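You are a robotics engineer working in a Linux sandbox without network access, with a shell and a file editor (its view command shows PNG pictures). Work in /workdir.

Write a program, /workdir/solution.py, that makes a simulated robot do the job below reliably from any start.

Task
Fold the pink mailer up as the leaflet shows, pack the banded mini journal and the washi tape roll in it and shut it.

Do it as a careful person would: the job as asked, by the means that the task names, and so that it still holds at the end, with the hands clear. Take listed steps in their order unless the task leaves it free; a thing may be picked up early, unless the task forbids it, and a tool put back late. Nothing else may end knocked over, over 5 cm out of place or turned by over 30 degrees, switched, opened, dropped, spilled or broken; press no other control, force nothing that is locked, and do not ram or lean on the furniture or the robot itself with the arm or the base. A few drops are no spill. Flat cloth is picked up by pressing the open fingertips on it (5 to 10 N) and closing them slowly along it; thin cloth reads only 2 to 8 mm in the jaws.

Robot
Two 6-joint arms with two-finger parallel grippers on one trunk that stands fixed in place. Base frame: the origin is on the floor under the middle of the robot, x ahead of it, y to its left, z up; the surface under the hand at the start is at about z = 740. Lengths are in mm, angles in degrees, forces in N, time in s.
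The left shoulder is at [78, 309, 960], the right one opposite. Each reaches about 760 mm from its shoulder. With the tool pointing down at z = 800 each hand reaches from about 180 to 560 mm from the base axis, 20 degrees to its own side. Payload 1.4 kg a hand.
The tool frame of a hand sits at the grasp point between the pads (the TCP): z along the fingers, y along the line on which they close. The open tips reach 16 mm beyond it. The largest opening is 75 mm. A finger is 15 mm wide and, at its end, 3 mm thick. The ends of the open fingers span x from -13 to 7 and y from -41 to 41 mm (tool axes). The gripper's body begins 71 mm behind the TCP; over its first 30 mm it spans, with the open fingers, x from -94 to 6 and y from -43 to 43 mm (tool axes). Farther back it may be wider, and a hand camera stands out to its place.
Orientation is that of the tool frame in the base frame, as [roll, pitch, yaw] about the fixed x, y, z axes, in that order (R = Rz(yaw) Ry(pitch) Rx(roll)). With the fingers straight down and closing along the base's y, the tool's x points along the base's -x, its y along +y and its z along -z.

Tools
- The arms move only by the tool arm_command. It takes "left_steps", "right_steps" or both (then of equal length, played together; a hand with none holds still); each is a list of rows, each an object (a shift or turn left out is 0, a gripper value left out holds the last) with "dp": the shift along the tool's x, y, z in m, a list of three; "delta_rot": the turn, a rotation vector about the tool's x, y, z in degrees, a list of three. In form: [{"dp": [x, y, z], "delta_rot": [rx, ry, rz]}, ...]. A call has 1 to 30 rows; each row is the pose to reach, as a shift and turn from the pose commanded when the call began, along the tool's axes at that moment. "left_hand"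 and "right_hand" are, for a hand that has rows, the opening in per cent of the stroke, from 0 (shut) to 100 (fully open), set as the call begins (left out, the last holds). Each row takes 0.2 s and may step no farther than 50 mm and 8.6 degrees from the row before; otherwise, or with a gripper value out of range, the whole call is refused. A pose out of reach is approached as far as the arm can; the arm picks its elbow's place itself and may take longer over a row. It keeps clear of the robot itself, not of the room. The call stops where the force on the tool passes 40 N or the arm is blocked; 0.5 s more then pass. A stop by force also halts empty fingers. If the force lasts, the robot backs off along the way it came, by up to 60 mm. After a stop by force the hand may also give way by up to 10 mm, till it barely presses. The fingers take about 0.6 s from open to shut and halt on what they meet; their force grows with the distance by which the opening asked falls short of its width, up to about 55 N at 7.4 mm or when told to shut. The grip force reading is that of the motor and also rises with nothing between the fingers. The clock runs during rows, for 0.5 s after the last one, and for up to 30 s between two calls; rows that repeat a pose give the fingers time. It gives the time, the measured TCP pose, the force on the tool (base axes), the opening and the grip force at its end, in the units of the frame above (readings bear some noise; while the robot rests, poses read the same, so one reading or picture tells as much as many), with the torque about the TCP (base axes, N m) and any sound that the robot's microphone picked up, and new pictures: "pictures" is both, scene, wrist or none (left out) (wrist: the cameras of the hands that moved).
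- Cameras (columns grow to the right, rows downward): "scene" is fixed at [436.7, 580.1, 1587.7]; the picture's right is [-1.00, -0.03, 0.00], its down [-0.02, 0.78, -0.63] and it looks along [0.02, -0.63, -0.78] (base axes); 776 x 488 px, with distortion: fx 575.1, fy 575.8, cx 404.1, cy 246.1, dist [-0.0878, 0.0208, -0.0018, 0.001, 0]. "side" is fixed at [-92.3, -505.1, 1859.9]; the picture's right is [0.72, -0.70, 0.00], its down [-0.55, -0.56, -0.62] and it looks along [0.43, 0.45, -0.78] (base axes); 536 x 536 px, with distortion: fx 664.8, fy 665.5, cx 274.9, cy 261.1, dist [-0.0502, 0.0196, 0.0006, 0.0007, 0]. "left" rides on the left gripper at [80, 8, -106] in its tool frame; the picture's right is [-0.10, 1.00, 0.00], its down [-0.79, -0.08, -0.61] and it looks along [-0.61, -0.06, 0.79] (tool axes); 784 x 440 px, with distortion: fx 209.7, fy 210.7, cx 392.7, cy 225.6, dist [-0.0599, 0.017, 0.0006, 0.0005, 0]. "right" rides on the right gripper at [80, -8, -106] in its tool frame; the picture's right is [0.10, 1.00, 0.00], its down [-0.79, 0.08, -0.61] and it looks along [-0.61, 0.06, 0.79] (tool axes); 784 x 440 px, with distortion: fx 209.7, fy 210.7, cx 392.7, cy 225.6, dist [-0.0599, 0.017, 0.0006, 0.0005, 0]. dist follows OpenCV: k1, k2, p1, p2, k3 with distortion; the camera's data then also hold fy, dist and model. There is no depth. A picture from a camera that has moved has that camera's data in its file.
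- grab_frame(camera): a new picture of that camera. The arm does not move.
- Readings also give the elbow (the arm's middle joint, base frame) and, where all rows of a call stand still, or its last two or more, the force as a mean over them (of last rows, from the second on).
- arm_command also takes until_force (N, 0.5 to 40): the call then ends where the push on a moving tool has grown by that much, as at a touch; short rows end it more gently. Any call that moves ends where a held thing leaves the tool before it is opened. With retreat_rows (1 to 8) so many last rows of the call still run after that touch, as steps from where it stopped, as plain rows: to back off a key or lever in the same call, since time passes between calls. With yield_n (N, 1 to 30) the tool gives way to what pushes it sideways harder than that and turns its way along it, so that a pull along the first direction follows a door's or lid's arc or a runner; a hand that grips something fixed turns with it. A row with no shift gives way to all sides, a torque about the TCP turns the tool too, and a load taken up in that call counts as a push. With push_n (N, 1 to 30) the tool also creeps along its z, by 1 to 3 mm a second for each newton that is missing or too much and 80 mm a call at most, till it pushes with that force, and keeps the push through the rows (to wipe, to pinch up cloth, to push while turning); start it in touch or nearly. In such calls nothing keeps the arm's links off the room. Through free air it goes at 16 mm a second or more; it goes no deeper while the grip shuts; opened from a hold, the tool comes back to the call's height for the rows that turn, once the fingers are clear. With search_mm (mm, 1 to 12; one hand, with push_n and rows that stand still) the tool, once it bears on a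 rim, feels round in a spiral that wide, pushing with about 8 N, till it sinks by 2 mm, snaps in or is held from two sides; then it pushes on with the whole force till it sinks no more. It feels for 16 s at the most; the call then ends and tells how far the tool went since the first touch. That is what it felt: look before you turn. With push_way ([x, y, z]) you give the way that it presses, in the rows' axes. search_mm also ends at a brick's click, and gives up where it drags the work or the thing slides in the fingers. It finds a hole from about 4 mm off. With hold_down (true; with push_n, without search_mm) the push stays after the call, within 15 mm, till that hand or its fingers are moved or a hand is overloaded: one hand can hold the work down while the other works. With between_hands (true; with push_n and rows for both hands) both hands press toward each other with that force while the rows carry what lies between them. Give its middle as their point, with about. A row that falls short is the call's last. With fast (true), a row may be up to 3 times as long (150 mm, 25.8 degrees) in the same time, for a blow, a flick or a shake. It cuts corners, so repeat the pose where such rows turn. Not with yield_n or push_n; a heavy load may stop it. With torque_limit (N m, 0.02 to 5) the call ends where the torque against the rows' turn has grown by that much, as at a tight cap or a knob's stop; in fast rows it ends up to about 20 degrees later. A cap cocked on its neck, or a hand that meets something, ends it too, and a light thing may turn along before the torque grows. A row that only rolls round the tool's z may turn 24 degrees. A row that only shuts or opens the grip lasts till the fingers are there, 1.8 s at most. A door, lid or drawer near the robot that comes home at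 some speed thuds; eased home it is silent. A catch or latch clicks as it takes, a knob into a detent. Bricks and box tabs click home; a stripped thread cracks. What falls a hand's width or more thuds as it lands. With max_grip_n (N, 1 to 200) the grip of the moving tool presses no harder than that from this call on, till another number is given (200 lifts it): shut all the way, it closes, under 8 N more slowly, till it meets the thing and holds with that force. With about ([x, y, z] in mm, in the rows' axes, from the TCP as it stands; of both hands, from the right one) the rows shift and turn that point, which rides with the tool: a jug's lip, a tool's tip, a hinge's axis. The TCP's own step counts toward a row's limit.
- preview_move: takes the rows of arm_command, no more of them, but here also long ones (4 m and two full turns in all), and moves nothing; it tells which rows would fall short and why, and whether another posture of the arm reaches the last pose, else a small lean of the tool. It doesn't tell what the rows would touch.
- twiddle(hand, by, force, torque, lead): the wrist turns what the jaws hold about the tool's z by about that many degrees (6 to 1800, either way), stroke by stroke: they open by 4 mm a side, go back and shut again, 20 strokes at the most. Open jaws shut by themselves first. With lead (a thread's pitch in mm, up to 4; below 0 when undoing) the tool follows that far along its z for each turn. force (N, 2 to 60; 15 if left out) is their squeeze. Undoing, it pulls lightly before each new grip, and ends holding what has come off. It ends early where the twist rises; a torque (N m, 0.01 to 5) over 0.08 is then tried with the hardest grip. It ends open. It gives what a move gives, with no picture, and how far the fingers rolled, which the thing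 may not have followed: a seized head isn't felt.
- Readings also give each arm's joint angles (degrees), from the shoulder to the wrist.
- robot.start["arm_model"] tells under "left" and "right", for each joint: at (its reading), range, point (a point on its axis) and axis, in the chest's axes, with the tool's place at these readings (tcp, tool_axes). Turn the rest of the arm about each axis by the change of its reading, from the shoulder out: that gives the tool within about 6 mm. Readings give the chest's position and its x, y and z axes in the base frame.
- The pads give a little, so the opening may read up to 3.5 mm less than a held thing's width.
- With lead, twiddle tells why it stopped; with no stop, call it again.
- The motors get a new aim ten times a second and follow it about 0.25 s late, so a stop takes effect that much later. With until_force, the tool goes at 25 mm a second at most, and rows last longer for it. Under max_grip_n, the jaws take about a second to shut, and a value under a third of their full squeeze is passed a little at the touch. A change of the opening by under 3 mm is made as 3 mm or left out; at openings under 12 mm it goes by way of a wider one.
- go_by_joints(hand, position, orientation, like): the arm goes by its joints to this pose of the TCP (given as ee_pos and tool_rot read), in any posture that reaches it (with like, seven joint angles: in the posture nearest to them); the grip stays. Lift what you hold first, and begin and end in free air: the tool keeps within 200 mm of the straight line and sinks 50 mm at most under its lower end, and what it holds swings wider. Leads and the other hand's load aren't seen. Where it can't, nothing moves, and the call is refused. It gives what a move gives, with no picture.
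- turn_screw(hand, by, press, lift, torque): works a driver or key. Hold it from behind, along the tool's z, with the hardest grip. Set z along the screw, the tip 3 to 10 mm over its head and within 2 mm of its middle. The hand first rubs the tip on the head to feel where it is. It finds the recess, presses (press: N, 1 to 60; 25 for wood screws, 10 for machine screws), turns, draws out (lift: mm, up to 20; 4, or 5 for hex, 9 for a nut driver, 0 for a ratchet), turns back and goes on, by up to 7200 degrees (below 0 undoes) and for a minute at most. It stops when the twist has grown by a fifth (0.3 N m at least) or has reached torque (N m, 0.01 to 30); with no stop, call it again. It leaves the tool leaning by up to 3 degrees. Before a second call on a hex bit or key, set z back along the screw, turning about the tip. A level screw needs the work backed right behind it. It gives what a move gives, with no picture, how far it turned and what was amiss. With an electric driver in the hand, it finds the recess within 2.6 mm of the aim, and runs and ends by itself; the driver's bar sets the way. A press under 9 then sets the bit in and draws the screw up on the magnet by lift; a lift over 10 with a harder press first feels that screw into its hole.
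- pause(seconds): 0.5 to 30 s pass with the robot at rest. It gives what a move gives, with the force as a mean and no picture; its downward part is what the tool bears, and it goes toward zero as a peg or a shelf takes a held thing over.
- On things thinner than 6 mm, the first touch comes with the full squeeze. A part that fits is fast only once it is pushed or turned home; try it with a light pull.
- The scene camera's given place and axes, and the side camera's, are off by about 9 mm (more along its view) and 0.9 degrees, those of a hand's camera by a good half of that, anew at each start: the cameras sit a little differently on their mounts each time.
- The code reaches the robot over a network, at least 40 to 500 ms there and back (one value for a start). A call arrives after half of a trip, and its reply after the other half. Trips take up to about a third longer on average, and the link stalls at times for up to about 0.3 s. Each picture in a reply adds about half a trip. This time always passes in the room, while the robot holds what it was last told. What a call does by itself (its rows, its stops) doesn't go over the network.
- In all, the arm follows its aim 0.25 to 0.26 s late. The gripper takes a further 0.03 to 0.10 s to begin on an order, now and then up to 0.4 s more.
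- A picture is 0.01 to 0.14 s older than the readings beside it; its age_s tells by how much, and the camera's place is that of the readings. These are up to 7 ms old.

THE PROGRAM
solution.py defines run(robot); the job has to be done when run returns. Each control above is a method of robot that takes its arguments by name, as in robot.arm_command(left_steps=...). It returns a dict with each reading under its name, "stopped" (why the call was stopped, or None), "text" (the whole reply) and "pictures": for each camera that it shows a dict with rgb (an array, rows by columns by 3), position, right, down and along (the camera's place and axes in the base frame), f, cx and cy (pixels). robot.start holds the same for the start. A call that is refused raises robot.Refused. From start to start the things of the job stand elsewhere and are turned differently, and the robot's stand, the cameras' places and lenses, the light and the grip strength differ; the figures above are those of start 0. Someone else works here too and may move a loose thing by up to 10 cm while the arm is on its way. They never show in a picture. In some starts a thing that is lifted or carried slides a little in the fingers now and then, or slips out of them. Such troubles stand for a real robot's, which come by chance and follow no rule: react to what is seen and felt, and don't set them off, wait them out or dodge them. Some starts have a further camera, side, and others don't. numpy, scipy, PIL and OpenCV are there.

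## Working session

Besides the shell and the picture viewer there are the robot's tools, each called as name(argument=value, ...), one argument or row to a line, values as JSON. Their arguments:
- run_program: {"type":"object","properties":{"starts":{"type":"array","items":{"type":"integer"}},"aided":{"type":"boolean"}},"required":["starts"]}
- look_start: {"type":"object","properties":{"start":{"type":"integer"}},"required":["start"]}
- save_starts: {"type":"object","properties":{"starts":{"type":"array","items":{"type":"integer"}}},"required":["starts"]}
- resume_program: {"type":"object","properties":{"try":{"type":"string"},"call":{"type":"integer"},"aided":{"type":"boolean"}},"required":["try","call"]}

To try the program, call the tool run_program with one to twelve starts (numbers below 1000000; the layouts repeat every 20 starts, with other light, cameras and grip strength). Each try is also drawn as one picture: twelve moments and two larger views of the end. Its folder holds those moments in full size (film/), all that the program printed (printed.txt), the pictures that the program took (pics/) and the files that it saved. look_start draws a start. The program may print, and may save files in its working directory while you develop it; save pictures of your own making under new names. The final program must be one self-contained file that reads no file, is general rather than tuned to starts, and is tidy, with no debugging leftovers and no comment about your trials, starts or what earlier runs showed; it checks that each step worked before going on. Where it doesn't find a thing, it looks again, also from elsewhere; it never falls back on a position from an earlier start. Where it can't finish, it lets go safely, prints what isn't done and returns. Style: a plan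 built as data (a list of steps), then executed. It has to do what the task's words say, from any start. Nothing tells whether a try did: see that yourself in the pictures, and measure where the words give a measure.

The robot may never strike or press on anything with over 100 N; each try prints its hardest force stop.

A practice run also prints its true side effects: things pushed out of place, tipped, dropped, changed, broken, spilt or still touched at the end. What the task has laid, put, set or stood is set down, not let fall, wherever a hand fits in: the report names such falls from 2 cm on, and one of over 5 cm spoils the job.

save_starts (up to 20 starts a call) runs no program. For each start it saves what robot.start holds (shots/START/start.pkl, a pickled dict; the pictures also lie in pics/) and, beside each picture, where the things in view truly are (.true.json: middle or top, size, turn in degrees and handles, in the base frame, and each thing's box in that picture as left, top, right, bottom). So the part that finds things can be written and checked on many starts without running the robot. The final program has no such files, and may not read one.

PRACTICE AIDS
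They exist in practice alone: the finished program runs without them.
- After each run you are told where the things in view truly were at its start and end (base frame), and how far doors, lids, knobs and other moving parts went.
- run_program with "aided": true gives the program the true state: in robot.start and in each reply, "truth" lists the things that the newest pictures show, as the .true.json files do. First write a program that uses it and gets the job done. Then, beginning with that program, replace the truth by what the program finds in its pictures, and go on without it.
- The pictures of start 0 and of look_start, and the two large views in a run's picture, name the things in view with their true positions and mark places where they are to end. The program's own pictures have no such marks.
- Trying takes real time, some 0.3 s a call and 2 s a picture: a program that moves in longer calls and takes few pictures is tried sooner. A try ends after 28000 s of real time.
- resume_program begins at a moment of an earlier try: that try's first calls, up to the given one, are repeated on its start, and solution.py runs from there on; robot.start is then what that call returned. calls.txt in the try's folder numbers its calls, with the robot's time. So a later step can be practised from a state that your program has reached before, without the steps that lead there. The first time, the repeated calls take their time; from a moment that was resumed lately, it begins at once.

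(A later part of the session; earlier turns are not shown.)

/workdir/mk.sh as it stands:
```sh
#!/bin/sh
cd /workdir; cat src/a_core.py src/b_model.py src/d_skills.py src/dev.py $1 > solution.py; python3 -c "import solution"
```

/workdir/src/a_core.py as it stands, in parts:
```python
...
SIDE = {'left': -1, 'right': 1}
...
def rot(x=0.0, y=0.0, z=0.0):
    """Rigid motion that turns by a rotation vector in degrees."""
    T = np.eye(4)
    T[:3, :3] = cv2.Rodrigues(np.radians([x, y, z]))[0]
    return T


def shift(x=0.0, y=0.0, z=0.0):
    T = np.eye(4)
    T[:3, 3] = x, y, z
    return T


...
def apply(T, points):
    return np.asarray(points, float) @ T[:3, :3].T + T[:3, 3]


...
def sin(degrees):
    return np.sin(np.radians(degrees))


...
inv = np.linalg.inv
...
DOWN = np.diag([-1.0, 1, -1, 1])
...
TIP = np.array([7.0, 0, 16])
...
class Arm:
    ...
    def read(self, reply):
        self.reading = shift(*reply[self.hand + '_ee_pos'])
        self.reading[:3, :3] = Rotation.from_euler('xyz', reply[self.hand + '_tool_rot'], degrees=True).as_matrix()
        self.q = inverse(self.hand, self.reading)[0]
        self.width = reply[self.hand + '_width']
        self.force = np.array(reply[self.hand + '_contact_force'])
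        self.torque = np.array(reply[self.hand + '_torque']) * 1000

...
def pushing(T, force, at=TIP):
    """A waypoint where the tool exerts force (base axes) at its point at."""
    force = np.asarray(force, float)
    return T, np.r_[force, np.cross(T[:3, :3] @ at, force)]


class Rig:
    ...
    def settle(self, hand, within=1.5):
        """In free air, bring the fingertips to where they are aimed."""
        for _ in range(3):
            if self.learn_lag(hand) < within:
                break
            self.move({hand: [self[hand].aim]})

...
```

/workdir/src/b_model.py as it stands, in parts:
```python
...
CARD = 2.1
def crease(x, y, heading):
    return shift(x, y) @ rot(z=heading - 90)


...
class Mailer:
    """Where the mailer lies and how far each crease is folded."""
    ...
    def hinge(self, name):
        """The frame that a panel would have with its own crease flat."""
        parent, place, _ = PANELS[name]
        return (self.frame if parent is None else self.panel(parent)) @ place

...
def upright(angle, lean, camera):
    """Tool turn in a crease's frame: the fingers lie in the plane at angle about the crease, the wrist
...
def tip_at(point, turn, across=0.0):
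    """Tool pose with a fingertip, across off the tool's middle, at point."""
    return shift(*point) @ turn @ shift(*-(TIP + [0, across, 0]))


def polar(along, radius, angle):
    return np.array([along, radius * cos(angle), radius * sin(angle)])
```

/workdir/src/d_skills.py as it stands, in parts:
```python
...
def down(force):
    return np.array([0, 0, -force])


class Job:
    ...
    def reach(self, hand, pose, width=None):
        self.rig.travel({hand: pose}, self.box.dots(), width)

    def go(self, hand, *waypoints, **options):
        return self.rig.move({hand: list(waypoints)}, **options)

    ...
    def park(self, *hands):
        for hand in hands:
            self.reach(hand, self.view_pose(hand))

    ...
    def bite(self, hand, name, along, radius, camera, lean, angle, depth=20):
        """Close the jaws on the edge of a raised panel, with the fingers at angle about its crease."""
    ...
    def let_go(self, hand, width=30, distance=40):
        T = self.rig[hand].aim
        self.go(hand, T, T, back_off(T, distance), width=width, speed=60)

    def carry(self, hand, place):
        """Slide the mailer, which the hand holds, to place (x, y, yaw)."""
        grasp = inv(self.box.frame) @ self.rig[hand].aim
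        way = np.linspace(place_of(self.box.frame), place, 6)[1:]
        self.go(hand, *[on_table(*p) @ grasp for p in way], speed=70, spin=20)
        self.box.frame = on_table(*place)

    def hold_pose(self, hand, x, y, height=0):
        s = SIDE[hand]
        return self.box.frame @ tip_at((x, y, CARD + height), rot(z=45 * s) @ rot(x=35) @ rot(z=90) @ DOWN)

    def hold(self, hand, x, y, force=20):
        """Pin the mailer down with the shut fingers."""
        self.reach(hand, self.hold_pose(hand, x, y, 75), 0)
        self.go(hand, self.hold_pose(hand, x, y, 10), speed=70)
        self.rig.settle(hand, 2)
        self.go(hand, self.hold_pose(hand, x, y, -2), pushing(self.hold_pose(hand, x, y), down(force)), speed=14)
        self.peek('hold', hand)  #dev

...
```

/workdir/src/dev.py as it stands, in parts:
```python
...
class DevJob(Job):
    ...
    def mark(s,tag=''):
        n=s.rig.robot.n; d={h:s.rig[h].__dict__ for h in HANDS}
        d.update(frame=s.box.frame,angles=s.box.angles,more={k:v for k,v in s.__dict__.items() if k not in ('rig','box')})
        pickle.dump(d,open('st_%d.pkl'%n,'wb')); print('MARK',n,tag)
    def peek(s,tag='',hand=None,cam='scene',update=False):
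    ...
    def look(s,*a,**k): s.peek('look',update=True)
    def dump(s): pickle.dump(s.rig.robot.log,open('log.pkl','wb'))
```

```bash
cd /workdir; python3 - <<'EOF'
s=open('src/d_skills.py').read()
s=s[:s.index("    def hold_pose(self")]
s+='''    def hold(self, hand, x, y, heading=45, lean=35, force=20):
        """Pin the floor down with the shut fingers; the wrist leans to the front (heading 0) or to its side (90)."""
        def pose(height):
            return self.box.frame @ tip_at((x, y, CARD + height), rot(z=heading * SIDE[hand]) @ rot(x=lean) @ rot(z=90) @ DOWN)

        self.reach(hand, pose(75), 0)
        self.go(hand, pose(10), speed=70)
        self.rig.settle(hand, 2)
        self.go(hand, pose(-2), pushing(pose(0), down(force)), speed=14)
        self.peek('hold', hand)  #dev

    def unhold(self, hand):
        T = self.rig[hand].aim
        self.go(hand, shift(z=3) @ T, shift(z=75) @ T, speed=70)

    def lift(self, hand, name, along, radius, camera, goal, lean=0, stiffness=350, thrust=8, width=45):
        """Raise a flat panel: one pad bears against its edge and carries it round the crease."""
        arm, double = self.rig[hand], 3.5 * name.endswith('inner')
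        C = Mailer(self.box.frame).hinge(name) @ shift(y=-double)
        radius += double
        pad = TIP - [0, camera * width / 2, 0]

        def finger(point, force=(0, 0, 0)):
            return pushing(C @ tip_at(point, upright(83, lean, camera), pad[1]), C[:3, :3] @ force, pad)

        def contact(angle):
            sunk = np.interp(angle, [40, 80], [2, 14])
            return polar(along, radius, angle) - polar(0, sunk, max(angle, 83)) + polar(0, sin(angle), angle - 90)

        def bearing(angle, lead):
            spring = stiffness * np.radians(min(angle, 5.5 + 0.45 * angle)) / np.linalg.norm(contact(angle)[1:])
            along_panel = thrust * np.interp(angle, [25, 80], [1, 0.2])
            return finger(contact(angle) + polar(0, lead, angle + 90), polar(0, spring, angle + 90) - polar(0, along_panel, angle))

        self.reach(hand, finger((along, radius + 5, 35))[0], width)
        self.go(hand, finger((along, radius + 5, 8)), speed=50)
        self.rig.settle(hand, 1)
        self.go(hand, finger((along, radius + 5, -3)), finger((along, radius + 5, -1), (0, 0, -3)),
                finger((along, radius, -1), (0, -2, -3)), finger((along, radius, -1), (0, -thrust - 1, -2.5)), speed=14)
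        self.peek('thrust', hand)  #dev
        last, lead = 0, 3
        for angle in list(np.linspace(0, goal, 2 + goal // 25)[1:]) + [goal] * 3:
            self.go(hand, *[bearing(a, lead) for a in np.linspace(last, angle, 2 + int((angle - last) / 8))[1:]], speed=35)
            self.peek('lifted %d lead %.0f' % (angle, lead), hand)  #dev
            behind = (contact(angle) - apply(inv(C) @ arm.pose, pad)) @ polar(0, 1, angle + 90)
            last, lead = angle, np.clip(lead + 0.9 * behind, -10, 45)
            if angle == goal and behind < 2:
                break
        return C, contact, finger

    def ease(self, hand, way, start, rest):
        """Follow a panel back as it springs from start to rest, and leave it."""
        C, contact, finger = way
        path = [finger(contact(a)) for a in np.linspace(start, rest, 4)[1:]]
        away = contact(rest) + (0, 12, 0)
        self.go(hand, *path, finger(away), finger(away + (0, 8, 50)), speed=70)
'''
open('src/d_skills.py','w').write(s)
EOF
cat > e10.py <<'EOF'
def run(robot):
    j=DevJob(robot,('029_start0',4))
    w=j.lift('left','left inner',25,56.9,-1,58,stiffness=130); j.ease('left',w,58,20)
    j.unhold('right'); j.look(); j.park('right'); j.mark()
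    j.bite('left','left inner',25,56.9,-1,-8,52)
    j.carry('left',(290,180,-85)); j.peek('carried','left')
    j.let_go('left'); j.look(); j.mark()
    j.hold('right',5,-25); j.mark()
    w=j.lift('left','back',-99,55,1,75,lean=-10,width=36); j.ease('left',w,75,30)
    j.unhold('right'); j.look(); j.mark()
    j.dump()
EOF
./mk.sh e10.py
```

```text
(no output)
```

resume_program(
  try="029_start0",
  call=4,
  aided=true,
)

```text
start 0: the program crashed; ended at 37 s after 17 calls; force stops 0; side effects: none; picture: runs/030_start0/film.png
truly, at the start (base frame, mm): pink mailer middle [390.0, 70.0, 741.0], turned -108.0 degrees; banded mini journal middle [508.0, -229.0, 752.0], turned -5.0 degrees; pink mailer inside top [394.0, 69.0, 743.0], turned -108.0 degrees; washi tape roll middle [495.0, -323.0, 752.0], turned 171.0 degrees; order board middle [503.0, -269.0, 742.0], turned -9.0 degrees; pink mailer right inner wall middle [333.0, -102.0, 741.0], turned to -0.0 degrees (shut 90.0, open 0.0); pink mailer right wall top middle [343.0, -72.0, 741.0], turned to -0.0 degrees (shut 90.0, open 0.0); pink mailer right back ear middle [431.0, -57.0, 741.0], turned to 0.0 degrees (shut 90.0, open 0.0); pink mailer right outer wall middle [353.0, -42.0, 741.0], turned to -0.0 degrees (shut 90.0, open 0.0); pink mailer right lid wing middle [511.0, -73.0, 741.0], turned to 0.0 degrees (shut 90.0, open 0.0); pink mailer right front ear middle [281.0, -7.0, 741.0], turned to -0.0 degrees (shut 90.0, open 0.0); pink mailer left front ear middle [349.0, 197.0, 741.0], turned to -0.0 degrees (shut 90.0, open 0.0); pink mailer back wall middle [467.0, 45.0, 741.0], turned to -0.0 degrees (shut 90.0, open 0.0); pink mailer left inner wall middle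 [447.0, 242.0, 741.0], turned to -0.0 degrees (shut 90.0, open 0.0); pink mailer lid middle [542.0, 20.0, 741.0], turned to -0.0 degrees (shut 90.0, open 0.0); pink mailer left wall top middle [437.0, 212.0, 741.0], turned to -0.0 degrees (shut 90.0, open 0.0)
truly, at the end (base frame, mm): pink mailer middle [391.0, 70.0, 741.0], turned -108.0 degrees; banded mini journal middle [508.0, -229.0, 752.0], turned -5.0 degrees; pink mailer inside top [395.0, 69.0, 743.0], turned -108.0 degrees; washi tape roll middle [495.0, -323.0, 752.0], turned 171.0 degrees; pink mailer left inner wall middle [448.0, 241.0, 752.0], turned to 14.8 degrees (shut 90.0, open 0.0); pink mailer left wall top middle [438.0, 212.0, 742.0], turned to 4.8 degrees (shut 90.0, open 0.0); pink mailer left outer wall middle [428.0, 182.0, 742.0], turned to 0.5 degrees (shut 90.0, open 0.0); pink mailer left back ear middle [500.0, 147.0, 742.0], turned to 0.0 degrees (shut 90.0, open 0.0); pink mailer right inner wall middle [333.0, -102.0, 742.0], turned to -0.0 degrees (shut 90.0, open 0.0); pink mailer right wall top middle [343.0, -72.0, 742.0], turned to -0.0 degrees (shut 90.0, open 0.0); pink mailer left front ear middle [350.0, 197.0, 742.0], turned to 0.0 degrees (shut 90.0, open 0.0); pink mailer right outer wall middle [354.0, -41.0, 742.0], turned to 0.0 degrees (shut 90.0, open 0.0); pink mailer left lid wing middle [573.0, 113.0, 742.0], turned to -0.0 degrees (shut 90.0, open 0.0); pink mailer right front ear middle [282.0, -7.0, 742.0], turned to 0.0 degrees (shut 90.0, open 0.0); pink mailer right back ear middle [432.0, -57.0, 742.0], turned to 0.0 degrees (shut 90.0, open 0.0); pink mailer back wall middle [467.0, 45.0, 742.0], turned to 0.0 degrees (shut 90.0, open 0.0)
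truly, parts that move: pink mailer right inner wall turns from 90 (shut) to 0 (open) degrees: -0 at the start, -0 to -0 on the way, -0 at the end; pink mailer right wall top turns from 90 (shut) to 0 (open) degrees: -0 at the start, -0 to -0 on the way, -0 at the end; pink mailer right back ear turns from 90 (shut) to 0 (open) degrees: 0 at the start, 0 to 0 on the way, 0 at the end; pink mailer right outer wall turns from 90 (shut) to 0 (open) degrees: -0 at the start, -0 to -0 on the way, 0 at the end; pink mailer right lid wing turns from 90 (shut) to 0 (open) degrees: 0 at the start, 0 to 0 on the way, 0 at the end; pink mailer right front ear turns from 90 (shut) to 0 (open) degrees: -0 at the start, -0 to -0 on the way, 0 at the end; pink mailer left front ear turns from 90 (shut) to 0 (open) degrees: -0 at the start, -0 to -0 on the way, 0 at the end; pink mailer back wall turns from 90 (shut) to 0 (open) degrees: -0 at the start, -0 to -0 on the way, 0 at the end
11 thrust | err [ 3.5  3.7 -1.6] F [-9.7  7.3  0.4] w 45.8
13 lifted 19 lead 3 lt=9 li=9 | err [ 1.   3.9 -3.8] F [-8.2  6.8 -0.4] w 45.5
15 lifted 38 lead 3 lt=18 li=17 | err [-2.5  4.  -6.4] F [-6.6 -3.5  2. ] w 45.5
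17 lifted 58 lead 6 lt=20 li=38 | err [-5.7  4.2  0.7] F [-4.7 -3.4  2.9] w 45.2
20 look lt=5 li=15
MARK 21 
  bite depth 18.7 skew 32 locked 15.2
Traceback (most recent call last):
  File "solution.py", line 634, in run
    j.bite('left','left inner',25,56.9,-1,-8,52)
    ~~~~~~^^^^^^^^^^^^^^^^^^^^^^^^^^^^^^^^^^^^^^
  File "solution.py", line 492, in bite
    self.reach(hand, back_off(T, depth + 35), locked + 18)
    ~~~~~~~~~~^^^^^^^^^^^^^^^^^^^^^^^^^^^^^^^^^^^^^^^^^^^^
  File "solution.py", line 424, in reach
    self.rig.travel({hand: pose}, self.box.dots(), width)
    ~~~~~~~~~~~~~~~^^^^^^^^^^^^^^^^^^^^^^^^^^^^^^^^^^^^^^
  File "solution.py", line 303, in travel
    raise Trouble('the %s hand cannot reach its place' % hand)
<run_path>.Trouble: the left hand cannot reach its place
```

```bash
cd /workdir && ls
```

```text
D2.pkl
a2.py
a2b.py
a3.py
box.py
common.py
e1.py
e10.py
e2.py
e3.py
e4.py
e5.py
e6.py
e7.py
e8.py
e9.py
explib.py
feas.py
feas2.py
geo.py
kin.py
lay.py
lib0.py
mk.sh
mont.py
pics
prof.py
rect.py
runs
shots
solution.py
src
start0
t1.py
t2.py
t3.py
v
vis0.py
xl.py
```

```bash
cd /workdir && cat src/a_core.py
```

```text
import cv2
import numpy as np
from scipy.spatial import cKDTree
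from scipy.spatial.transform import Rotation

TABLE = 740.0
HANDS = ('left', 'right')
SIDE = {'left': -1, 'right': 1}


class Trouble(Exception):
    """A step did not go as it should."""


# ---------------------------------------------------------------- frames

def rot(x=0.0, y=0.0, z=0.0):
    """Rigid motion that turns by a rotation vector in degrees."""
    T = np.eye(4)
    T[:3, :3] = cv2.Rodrigues(np.radians([x, y, z]))[0]
    return T


def shift(x=0.0, y=0.0, z=0.0):
    T = np.eye(4)
    T[:3, 3] = x, y, z
    return T


def turn_of(T):
    return np.degrees(Rotation.from_matrix(T[..., :3, :3]).as_rotvec())


def nudged(T, step):
    """T shifted by step[:3] and turned about its own origin by step[3:], both along the outer axes."""
    return shift(*(T[:3, 3] + step[:3])) @ rot(*step[3:]) @ shift(*-T[:3, 3]) @ T


def gap(A, B):
    """The step that nudges A onto B."""
    return np.r_[B[:3, 3] - A[:3, 3], turn_of(B[:3, :3] @ A[:3, :3].T)]


def apply(T, points):
    return np.asarray(points, float) @ T[:3, :3].T + T[:3, 3]


def on_table(x, y, yaw):
    return shift(x, y, TABLE) @ rot(z=yaw)


def place_of(T):
    return np.array([T[0, 3], T[1, 3], np.degrees(np.arctan2(T[1, 0], T[0, 0]))])


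def sin(degrees):
    return np.sin(np.radians(degrees))


def cos(degrees):
    return np.cos(np.radians(degrees))


inv = np.linalg.inv


# ---------------------------------------------------------------- the arms

DOWN = np.diag([-1.0, 1, -1, 1])
JOINT_LOW = np.array([-148, -88, 2, -88, 2, -118.0])
JOINT_HIGH = np.array([173, 118, 175, 88, 178, 118.0])
JOINT_REST = np.array([0, 0, 90, 90, 90, 0.0])
STIFFNESS = np.array([80, 80, 80, 10, 10, 10.0]) * 1000
PIVOTS = np.array([[60, 0, 919.1], [80, 0, 960], [80, 0, 1224], [325, 0, 1284], [325, 0, 1210], [325, 0, 1210]])
TCP_AT_REST = np.array([281, 0, 1043.7])
WRIST = np.array([-44, 0, -166.3])
TIP = np.array([7.0, 0, 16])
BEAM = np.array([[-100, -400, 805], [160, 400, 890]])
STROKE = 75.0


def forward(hand, q):
    """Tool pose at joint angles q, with each joint's pivot and axis."""
    s = -SIDE[hand]
    axes = np.array([[0, 0, -s], [0, 1, 0], [0, 1, 0], [0, 1, 0], [s, 0, 0], [0, 0, s]], float)
    T, pivots, turned = np.eye(4), [], []
    for pivot, axis, angle in zip(PIVOTS + [0, 300 * s, 0], axes, q - JOINT_REST):
        pivots.append(apply(T, pivot))
        turned.append(T[:3, :3] @ axis)
        T = T @ shift(*pivot) @ rot(*axis * angle) @ shift(*-pivot)
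    return T @ shift(*TCP_AT_REST + [0, 300 * s, 0]) @ DOWN, np.array(pivots), np.array(turned)


def inverse(hand, T):
    """Joint angles for tool poses T, and the reach that the arm has to spare there."""
    s = -SIDE[hand]
    R = T[..., :3, :3]
    wrist = T[..., :3, 3] + R @ WRIST - [60, 300 * s, 960]
    swing = np.arctan2(wrist[..., 1], wrist[..., 0])
    c, n = np.cos(swing)[..., None], np.sin(swing)[..., None]
    Q = R @ DOWN[:3, :3]
    out, across = c * Q[..., 0, :] + n * Q[..., 1, :], c * Q[..., 1, :] - n * Q[..., 0, :]
    pitch = np.arctan2(out[..., 2], Q[..., 2, 2])
    x = np.hypot(wrist[..., 0], wrist[..., 1]) - 20 + 74 * np.sin(pitch)
    z = wrist[..., 2] + 74 * np.cos(pitch)
    upper, fore, span = 264, np.hypot(245, 60), np.hypot(x, z)
    bend = np.arccos(np.clip((span ** 2 - upper ** 2 - fore ** 2) / (2 * upper * fore), -1, 1))
    shoulder = np.arctan2(x, z) - np.arctan2(fore * np.sin(bend), upper + fore * np.cos(bend))
    elbow = bend + np.arctan2(60, 245)
    q = [-s * swing, shoulder, elbow, pitch - shoulder - elbow + np.pi,
         np.pi / 2 - s * np.arcsin(np.clip(across[..., 2], -1, 1)), s * np.arctan2(across[..., 0], across[..., 1])]
    return np.degrees(np.stack(q, -1)), upper + fore - span


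def hand_shape(width):
    """The gripper, its camera and the wrist as balls (x, y, z, radius) in the tool frame."""
    balls = []
    for z, back, thick in ((14, -2, 3), (7, -11, 4), (0, -20, 5), (-11, -35, 8), (-22, -50, 12), (-33, -98, 15), (-48, -98, 20)):
        r = thick / 2
        for x in np.linspace(back + r, 7 - r, 2 + int((7 - back) / 12)):
            balls += [(x, s * (width / 2 + r), z - r + 2, r) for s in (-1, 1)]
    balls += [(x, y, -86, 16) for x in np.linspace(-80, -8, 4) for y in np.linspace(-29, 29, 4)]
    balls += [(x, 0, -120, 8) for x in (5, 20, 35, 50, 65)]
    return np.array(balls + [(86, 0, -118, 19), (-44, 0, -125, 34), (-44, 0, -166, 42)])


def arm_shape(hand, q, width):
    T, pivots, axes = forward(hand, q)
    balls = hand_shape(width)
    balls[:, :3] = apply(T, balls[:, :3])
    motor = [np.r_[pivots[4] + axes[4] * -SIDE[hand] * k, 36] for k in (35, 65)]
    forearm = [np.r_[pivots[3] + (pivots[2] - pivots[3]) * k, 40] for k in np.linspace(0, 1, 6)]
    return np.vstack([balls, motor, forearm])


def off_beam(points):
    return np.linalg.norm(np.maximum(0, np.maximum(BEAM[0] - points, points - BEAM[1])), axis=-1)


def leeway(hand, poses):
    """How easily an arm takes all these poses, in degrees or the like; below zero it can't."""
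    poses = np.asarray(poses)
    q, spare = inverse(hand, poses)
    balls = hand_shape(40)[-25:]
    points = np.einsum('...ij,kj->...ki', poses[..., :3, :3], balls[:, :3]) + poses[..., None, :3, 3]
    return min((q - JOINT_LOW).min(), (JOINT_HIGH - q).min(), spare.min() / 2, (off_beam(points) - balls[:, 3]).min() / 3)


class Arm:
    """What is known of one arm: its calibration, its last command and its last readings."""

    def __init__(self, hand, reply):
        self.hand = hand
        self.zero = np.zeros(6)
        self.eye = np.eye(4)
        self.lag = np.zeros(6)
        self.read(reply)
        self.forget()
        self.command[:3, :3] = DOWN[:3, :3]

    def read(self, reply):
        self.reading = shift(*reply[self.hand + '_ee_pos'])
        self.reading[:3, :3] = Rotation.from_euler('xyz', reply[self.hand + '_tool_rot'], degrees=True).as_matrix()
        self.q = inverse(self.hand, self.reading)[0]
        self.width = reply[self.hand + '_width']
        self.force = np.array(reply[self.hand + '_contact_force'])
        self.torque = np.array(reply[self.hand + '_torque']) * 1000

    def forget(self):
        """Take the place where the arm stands as its command."""
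        self.command, self.aim, self.push = self.reading.copy(), self.pose, np.zeros(6)

    @property
    def pose(self):
        return forward(self.hand, self.q + self.zero)[0]

    def order(self, aim, push):
        """The command under which the soft joints hold the tool at aim while it exerts the wrench push."""
        q = inverse(self.hand, aim)[0]
        _, pivots, axes = forward(self.hand, q)
        torques = np.sum(axes * (np.cross(aim[:3, 3] - pivots, push[:3]) + push[3:]), 1)
        q = q + np.degrees(torques / STIFFNESS) - self.zero + self.lag
        return forward(self.hand, np.clip(q, JOINT_LOW, JOINT_HIGH))[0]


def pushing(T, force, at=TIP):
    """A waypoint where the tool exerts force (base axes) at its point at."""
    force = np.asarray(force, float)
    return T, np.r_[force, np.cross(T[:3, :3] @ at, force)]


class Rig:
    """Moves the two arms in true base coordinates."""

    def __init__(self, robot):
        self.robot = robot
        self.reply = robot.start
        self.arms = {hand: Arm(hand, robot.start) for hand in HANDS}

    def __getitem__(self, hand):
        return self.arms[hand]

    def take(self, reply):
        self.reply = reply
        for arm in self.arms.values():
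            arm.read(reply)

    def wait(self, seconds):
        self.take(self.robot.pause(seconds=seconds))

    def rows(self, hand, waypoints, speed, spin):
        arm = self[hand]
        aim, push, command, rows = arm.aim, arm.push, arm.command, []
        for point in waypoints:
            goal, wrench = point if isinstance(point, tuple) else (point, np.zeros(6))
            step, end = gap(aim, goal), arm.order(goal, wrench)
            pace = gap(command, end)
            count = max(np.linalg.norm(step[:3]) / (0.2 * speed), np.linalg.norm(step[3:]) / (0.2 * spin),
                        np.linalg.norm(pace[:3]) / min(40, 8 + 0.2 * speed), np.linalg.norm(pace[3:]) / 7, 1)
            slack = gap(arm.order(aim, push), command)
            for k in np.linspace(0, 1, int(np.ceil(count)) + 1)[1:]:
                T, w = nudged(aim, step * k), push + (wrench - push) * k
                rows.append((nudged(arm.order(T, w), slack * (1 - k)), T, w))
            aim, push, command = goal, wrench, end
        return rows

    def move(self, paths, speed=100, spin=30, dwell=0, width=None, **options):
        """Follow waypoints {hand: [pose or pushing(...)]} in straight lines; True if nothing stopped the arms."""
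        rows = {hand: self.rows(hand, path, speed, spin) for hand, path in paths.items()}
        count = max(map(len, rows.values()))
        for hand, part in rows.items():
            rows[hand] = part + part[-1:] * (count + dwell - len(part))
            if width is not None:
                options[hand + '_hand'] = float(np.clip(width / STROKE * 100, 0, 100))
        for first in range(0, count + dwell, 30):
            for hand, part in rows.items():
                steps = [inv(self[hand].command) @ row[0] for row in part[first:first + 30]]
                options[hand + '_steps'] = [{'dp': (D[:3, 3] / 1000).tolist(), 'delta_rot': turn_of(D).tolist()} for D in steps]
            self.take(self.robot.arm_command(**options))
            for hand, part in rows.items():
                self[hand].command, self[hand].aim, self[hand].push = part[first:first + 30][-1]
            if self.reply['stopped'] or 'out of reach' in self.reply['text']:
                for hand in rows:
                    self[hand].forget()
                return False
        return True

    def learn_lag(self, hand):
        arm = self[hand]
        miss = inverse(hand, arm.aim)[0] - arm.zero - arm.q
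        arm.lag = np.clip(arm.lag + 0.8 * miss, -5, 5)
        return np.linalg.norm(apply(arm.pose, TIP) - apply(arm.aim, TIP))

    def settle(self, hand, within=1.5):
        """In free air, bring the fingertips to where they are aimed."""
        for _ in range(3):
            if self.learn_lag(hand) < within:
                break
            self.move({hand: [self[hand].aim]})

    def clearance(self, hand, path, things):
        """The least room that the arm has at each of the joint angles in path."""
        other = self['left' if hand == 'right' else 'right']
        far = arm_shape(other.hand, other.q + other.zero, other.width)
        tree, room = cKDTree(things), []
        for q in path:
            balls = arm_shape(hand, q, self[hand].width)
            at, radius = balls[:, :3], balls[:, 3]
            between = np.linalg.norm(at[:, None] - far[:, :3], axis=2) - far[:, 3] - 15
            nearest = np.min([tree.query(at)[0], at[:, 2] - TABLE - 12, off_beam(at), between.min(1)], 0)
            room.append((nearest - radius).min())
        return np.array(room)

    def route(self, hand, goal, things):
        """Joint angles along a way to goal that keeps clear of things, the beam and the other arm."""
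        start = self[hand].aim
        ends = [inverse(hand, T)[0] for T in (start, goal)]
        wanted = min(15, self.clearance(hand, ends, things).min() - 1)
        out = -SIDE[hand]
        detours = [(0, 0, 0), (0, 0, 35), (0, 50 * out, 35), (0, 0, 80), (0, 90 * out, 60), (30, 0, 140), (-50, 60 * out, 120),
                   (20, 140 * out, 120), (0, 60 * out, 220)]
        choices = sorted(((a, b) for a in detours for b in detours), key=lambda c: np.abs(c).sum())
        best = None
        for a, b in choices:
            vias = [shift(*a) @ start, shift(*b) @ goal]
            if any(leeway(hand, [T]) < 0 for T, d in zip(vias, (a, b)) if any(d)):
                continue
            knots = [ends[0]] + [inverse(hand, T)[0] for T in vias] + [ends[1]]
            path = [q for p, r in zip(knots, knots[1:]) for q in np.linspace(p, r, 1 + int(np.ceil(np.abs(r - p).max() / 4)))[1:]]
            path = path or ends[1:]
            room = self.clearance(hand, path, things).min()
            if best is None or room > best[0]:
                best = room, path
            if room >= wanted:
                break
        return best[1]

    def travel(self, goals, things, width=None):
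        """Take the hands through free air to the poses {hand: pose}."""
        paths = {}
        for hand, goal in goals.items():
            if leeway(hand, [goal]) < -4:
                raise Trouble('the %s hand cannot reach its place' % hand)
            path = [forward(hand, q)[0] for q in self.route(hand, goal, things)]
            paths[hand], last = [], self[hand].aim
            for T, following in zip(path, path[1:] + [None]):
                step = None if following is None else gap(last, following)
                if step is None or np.linalg.norm(step[:3]) > 38 or np.linalg.norm(step[3:]) > 7:
                    paths[hand].append(T)
                    last = T
        if not self.move(paths, speed=200, spin=36, width=width):
            raise Trouble('an arm was stopped on its way')
        for hand in goals:
            self.learn_lag(hand)
```

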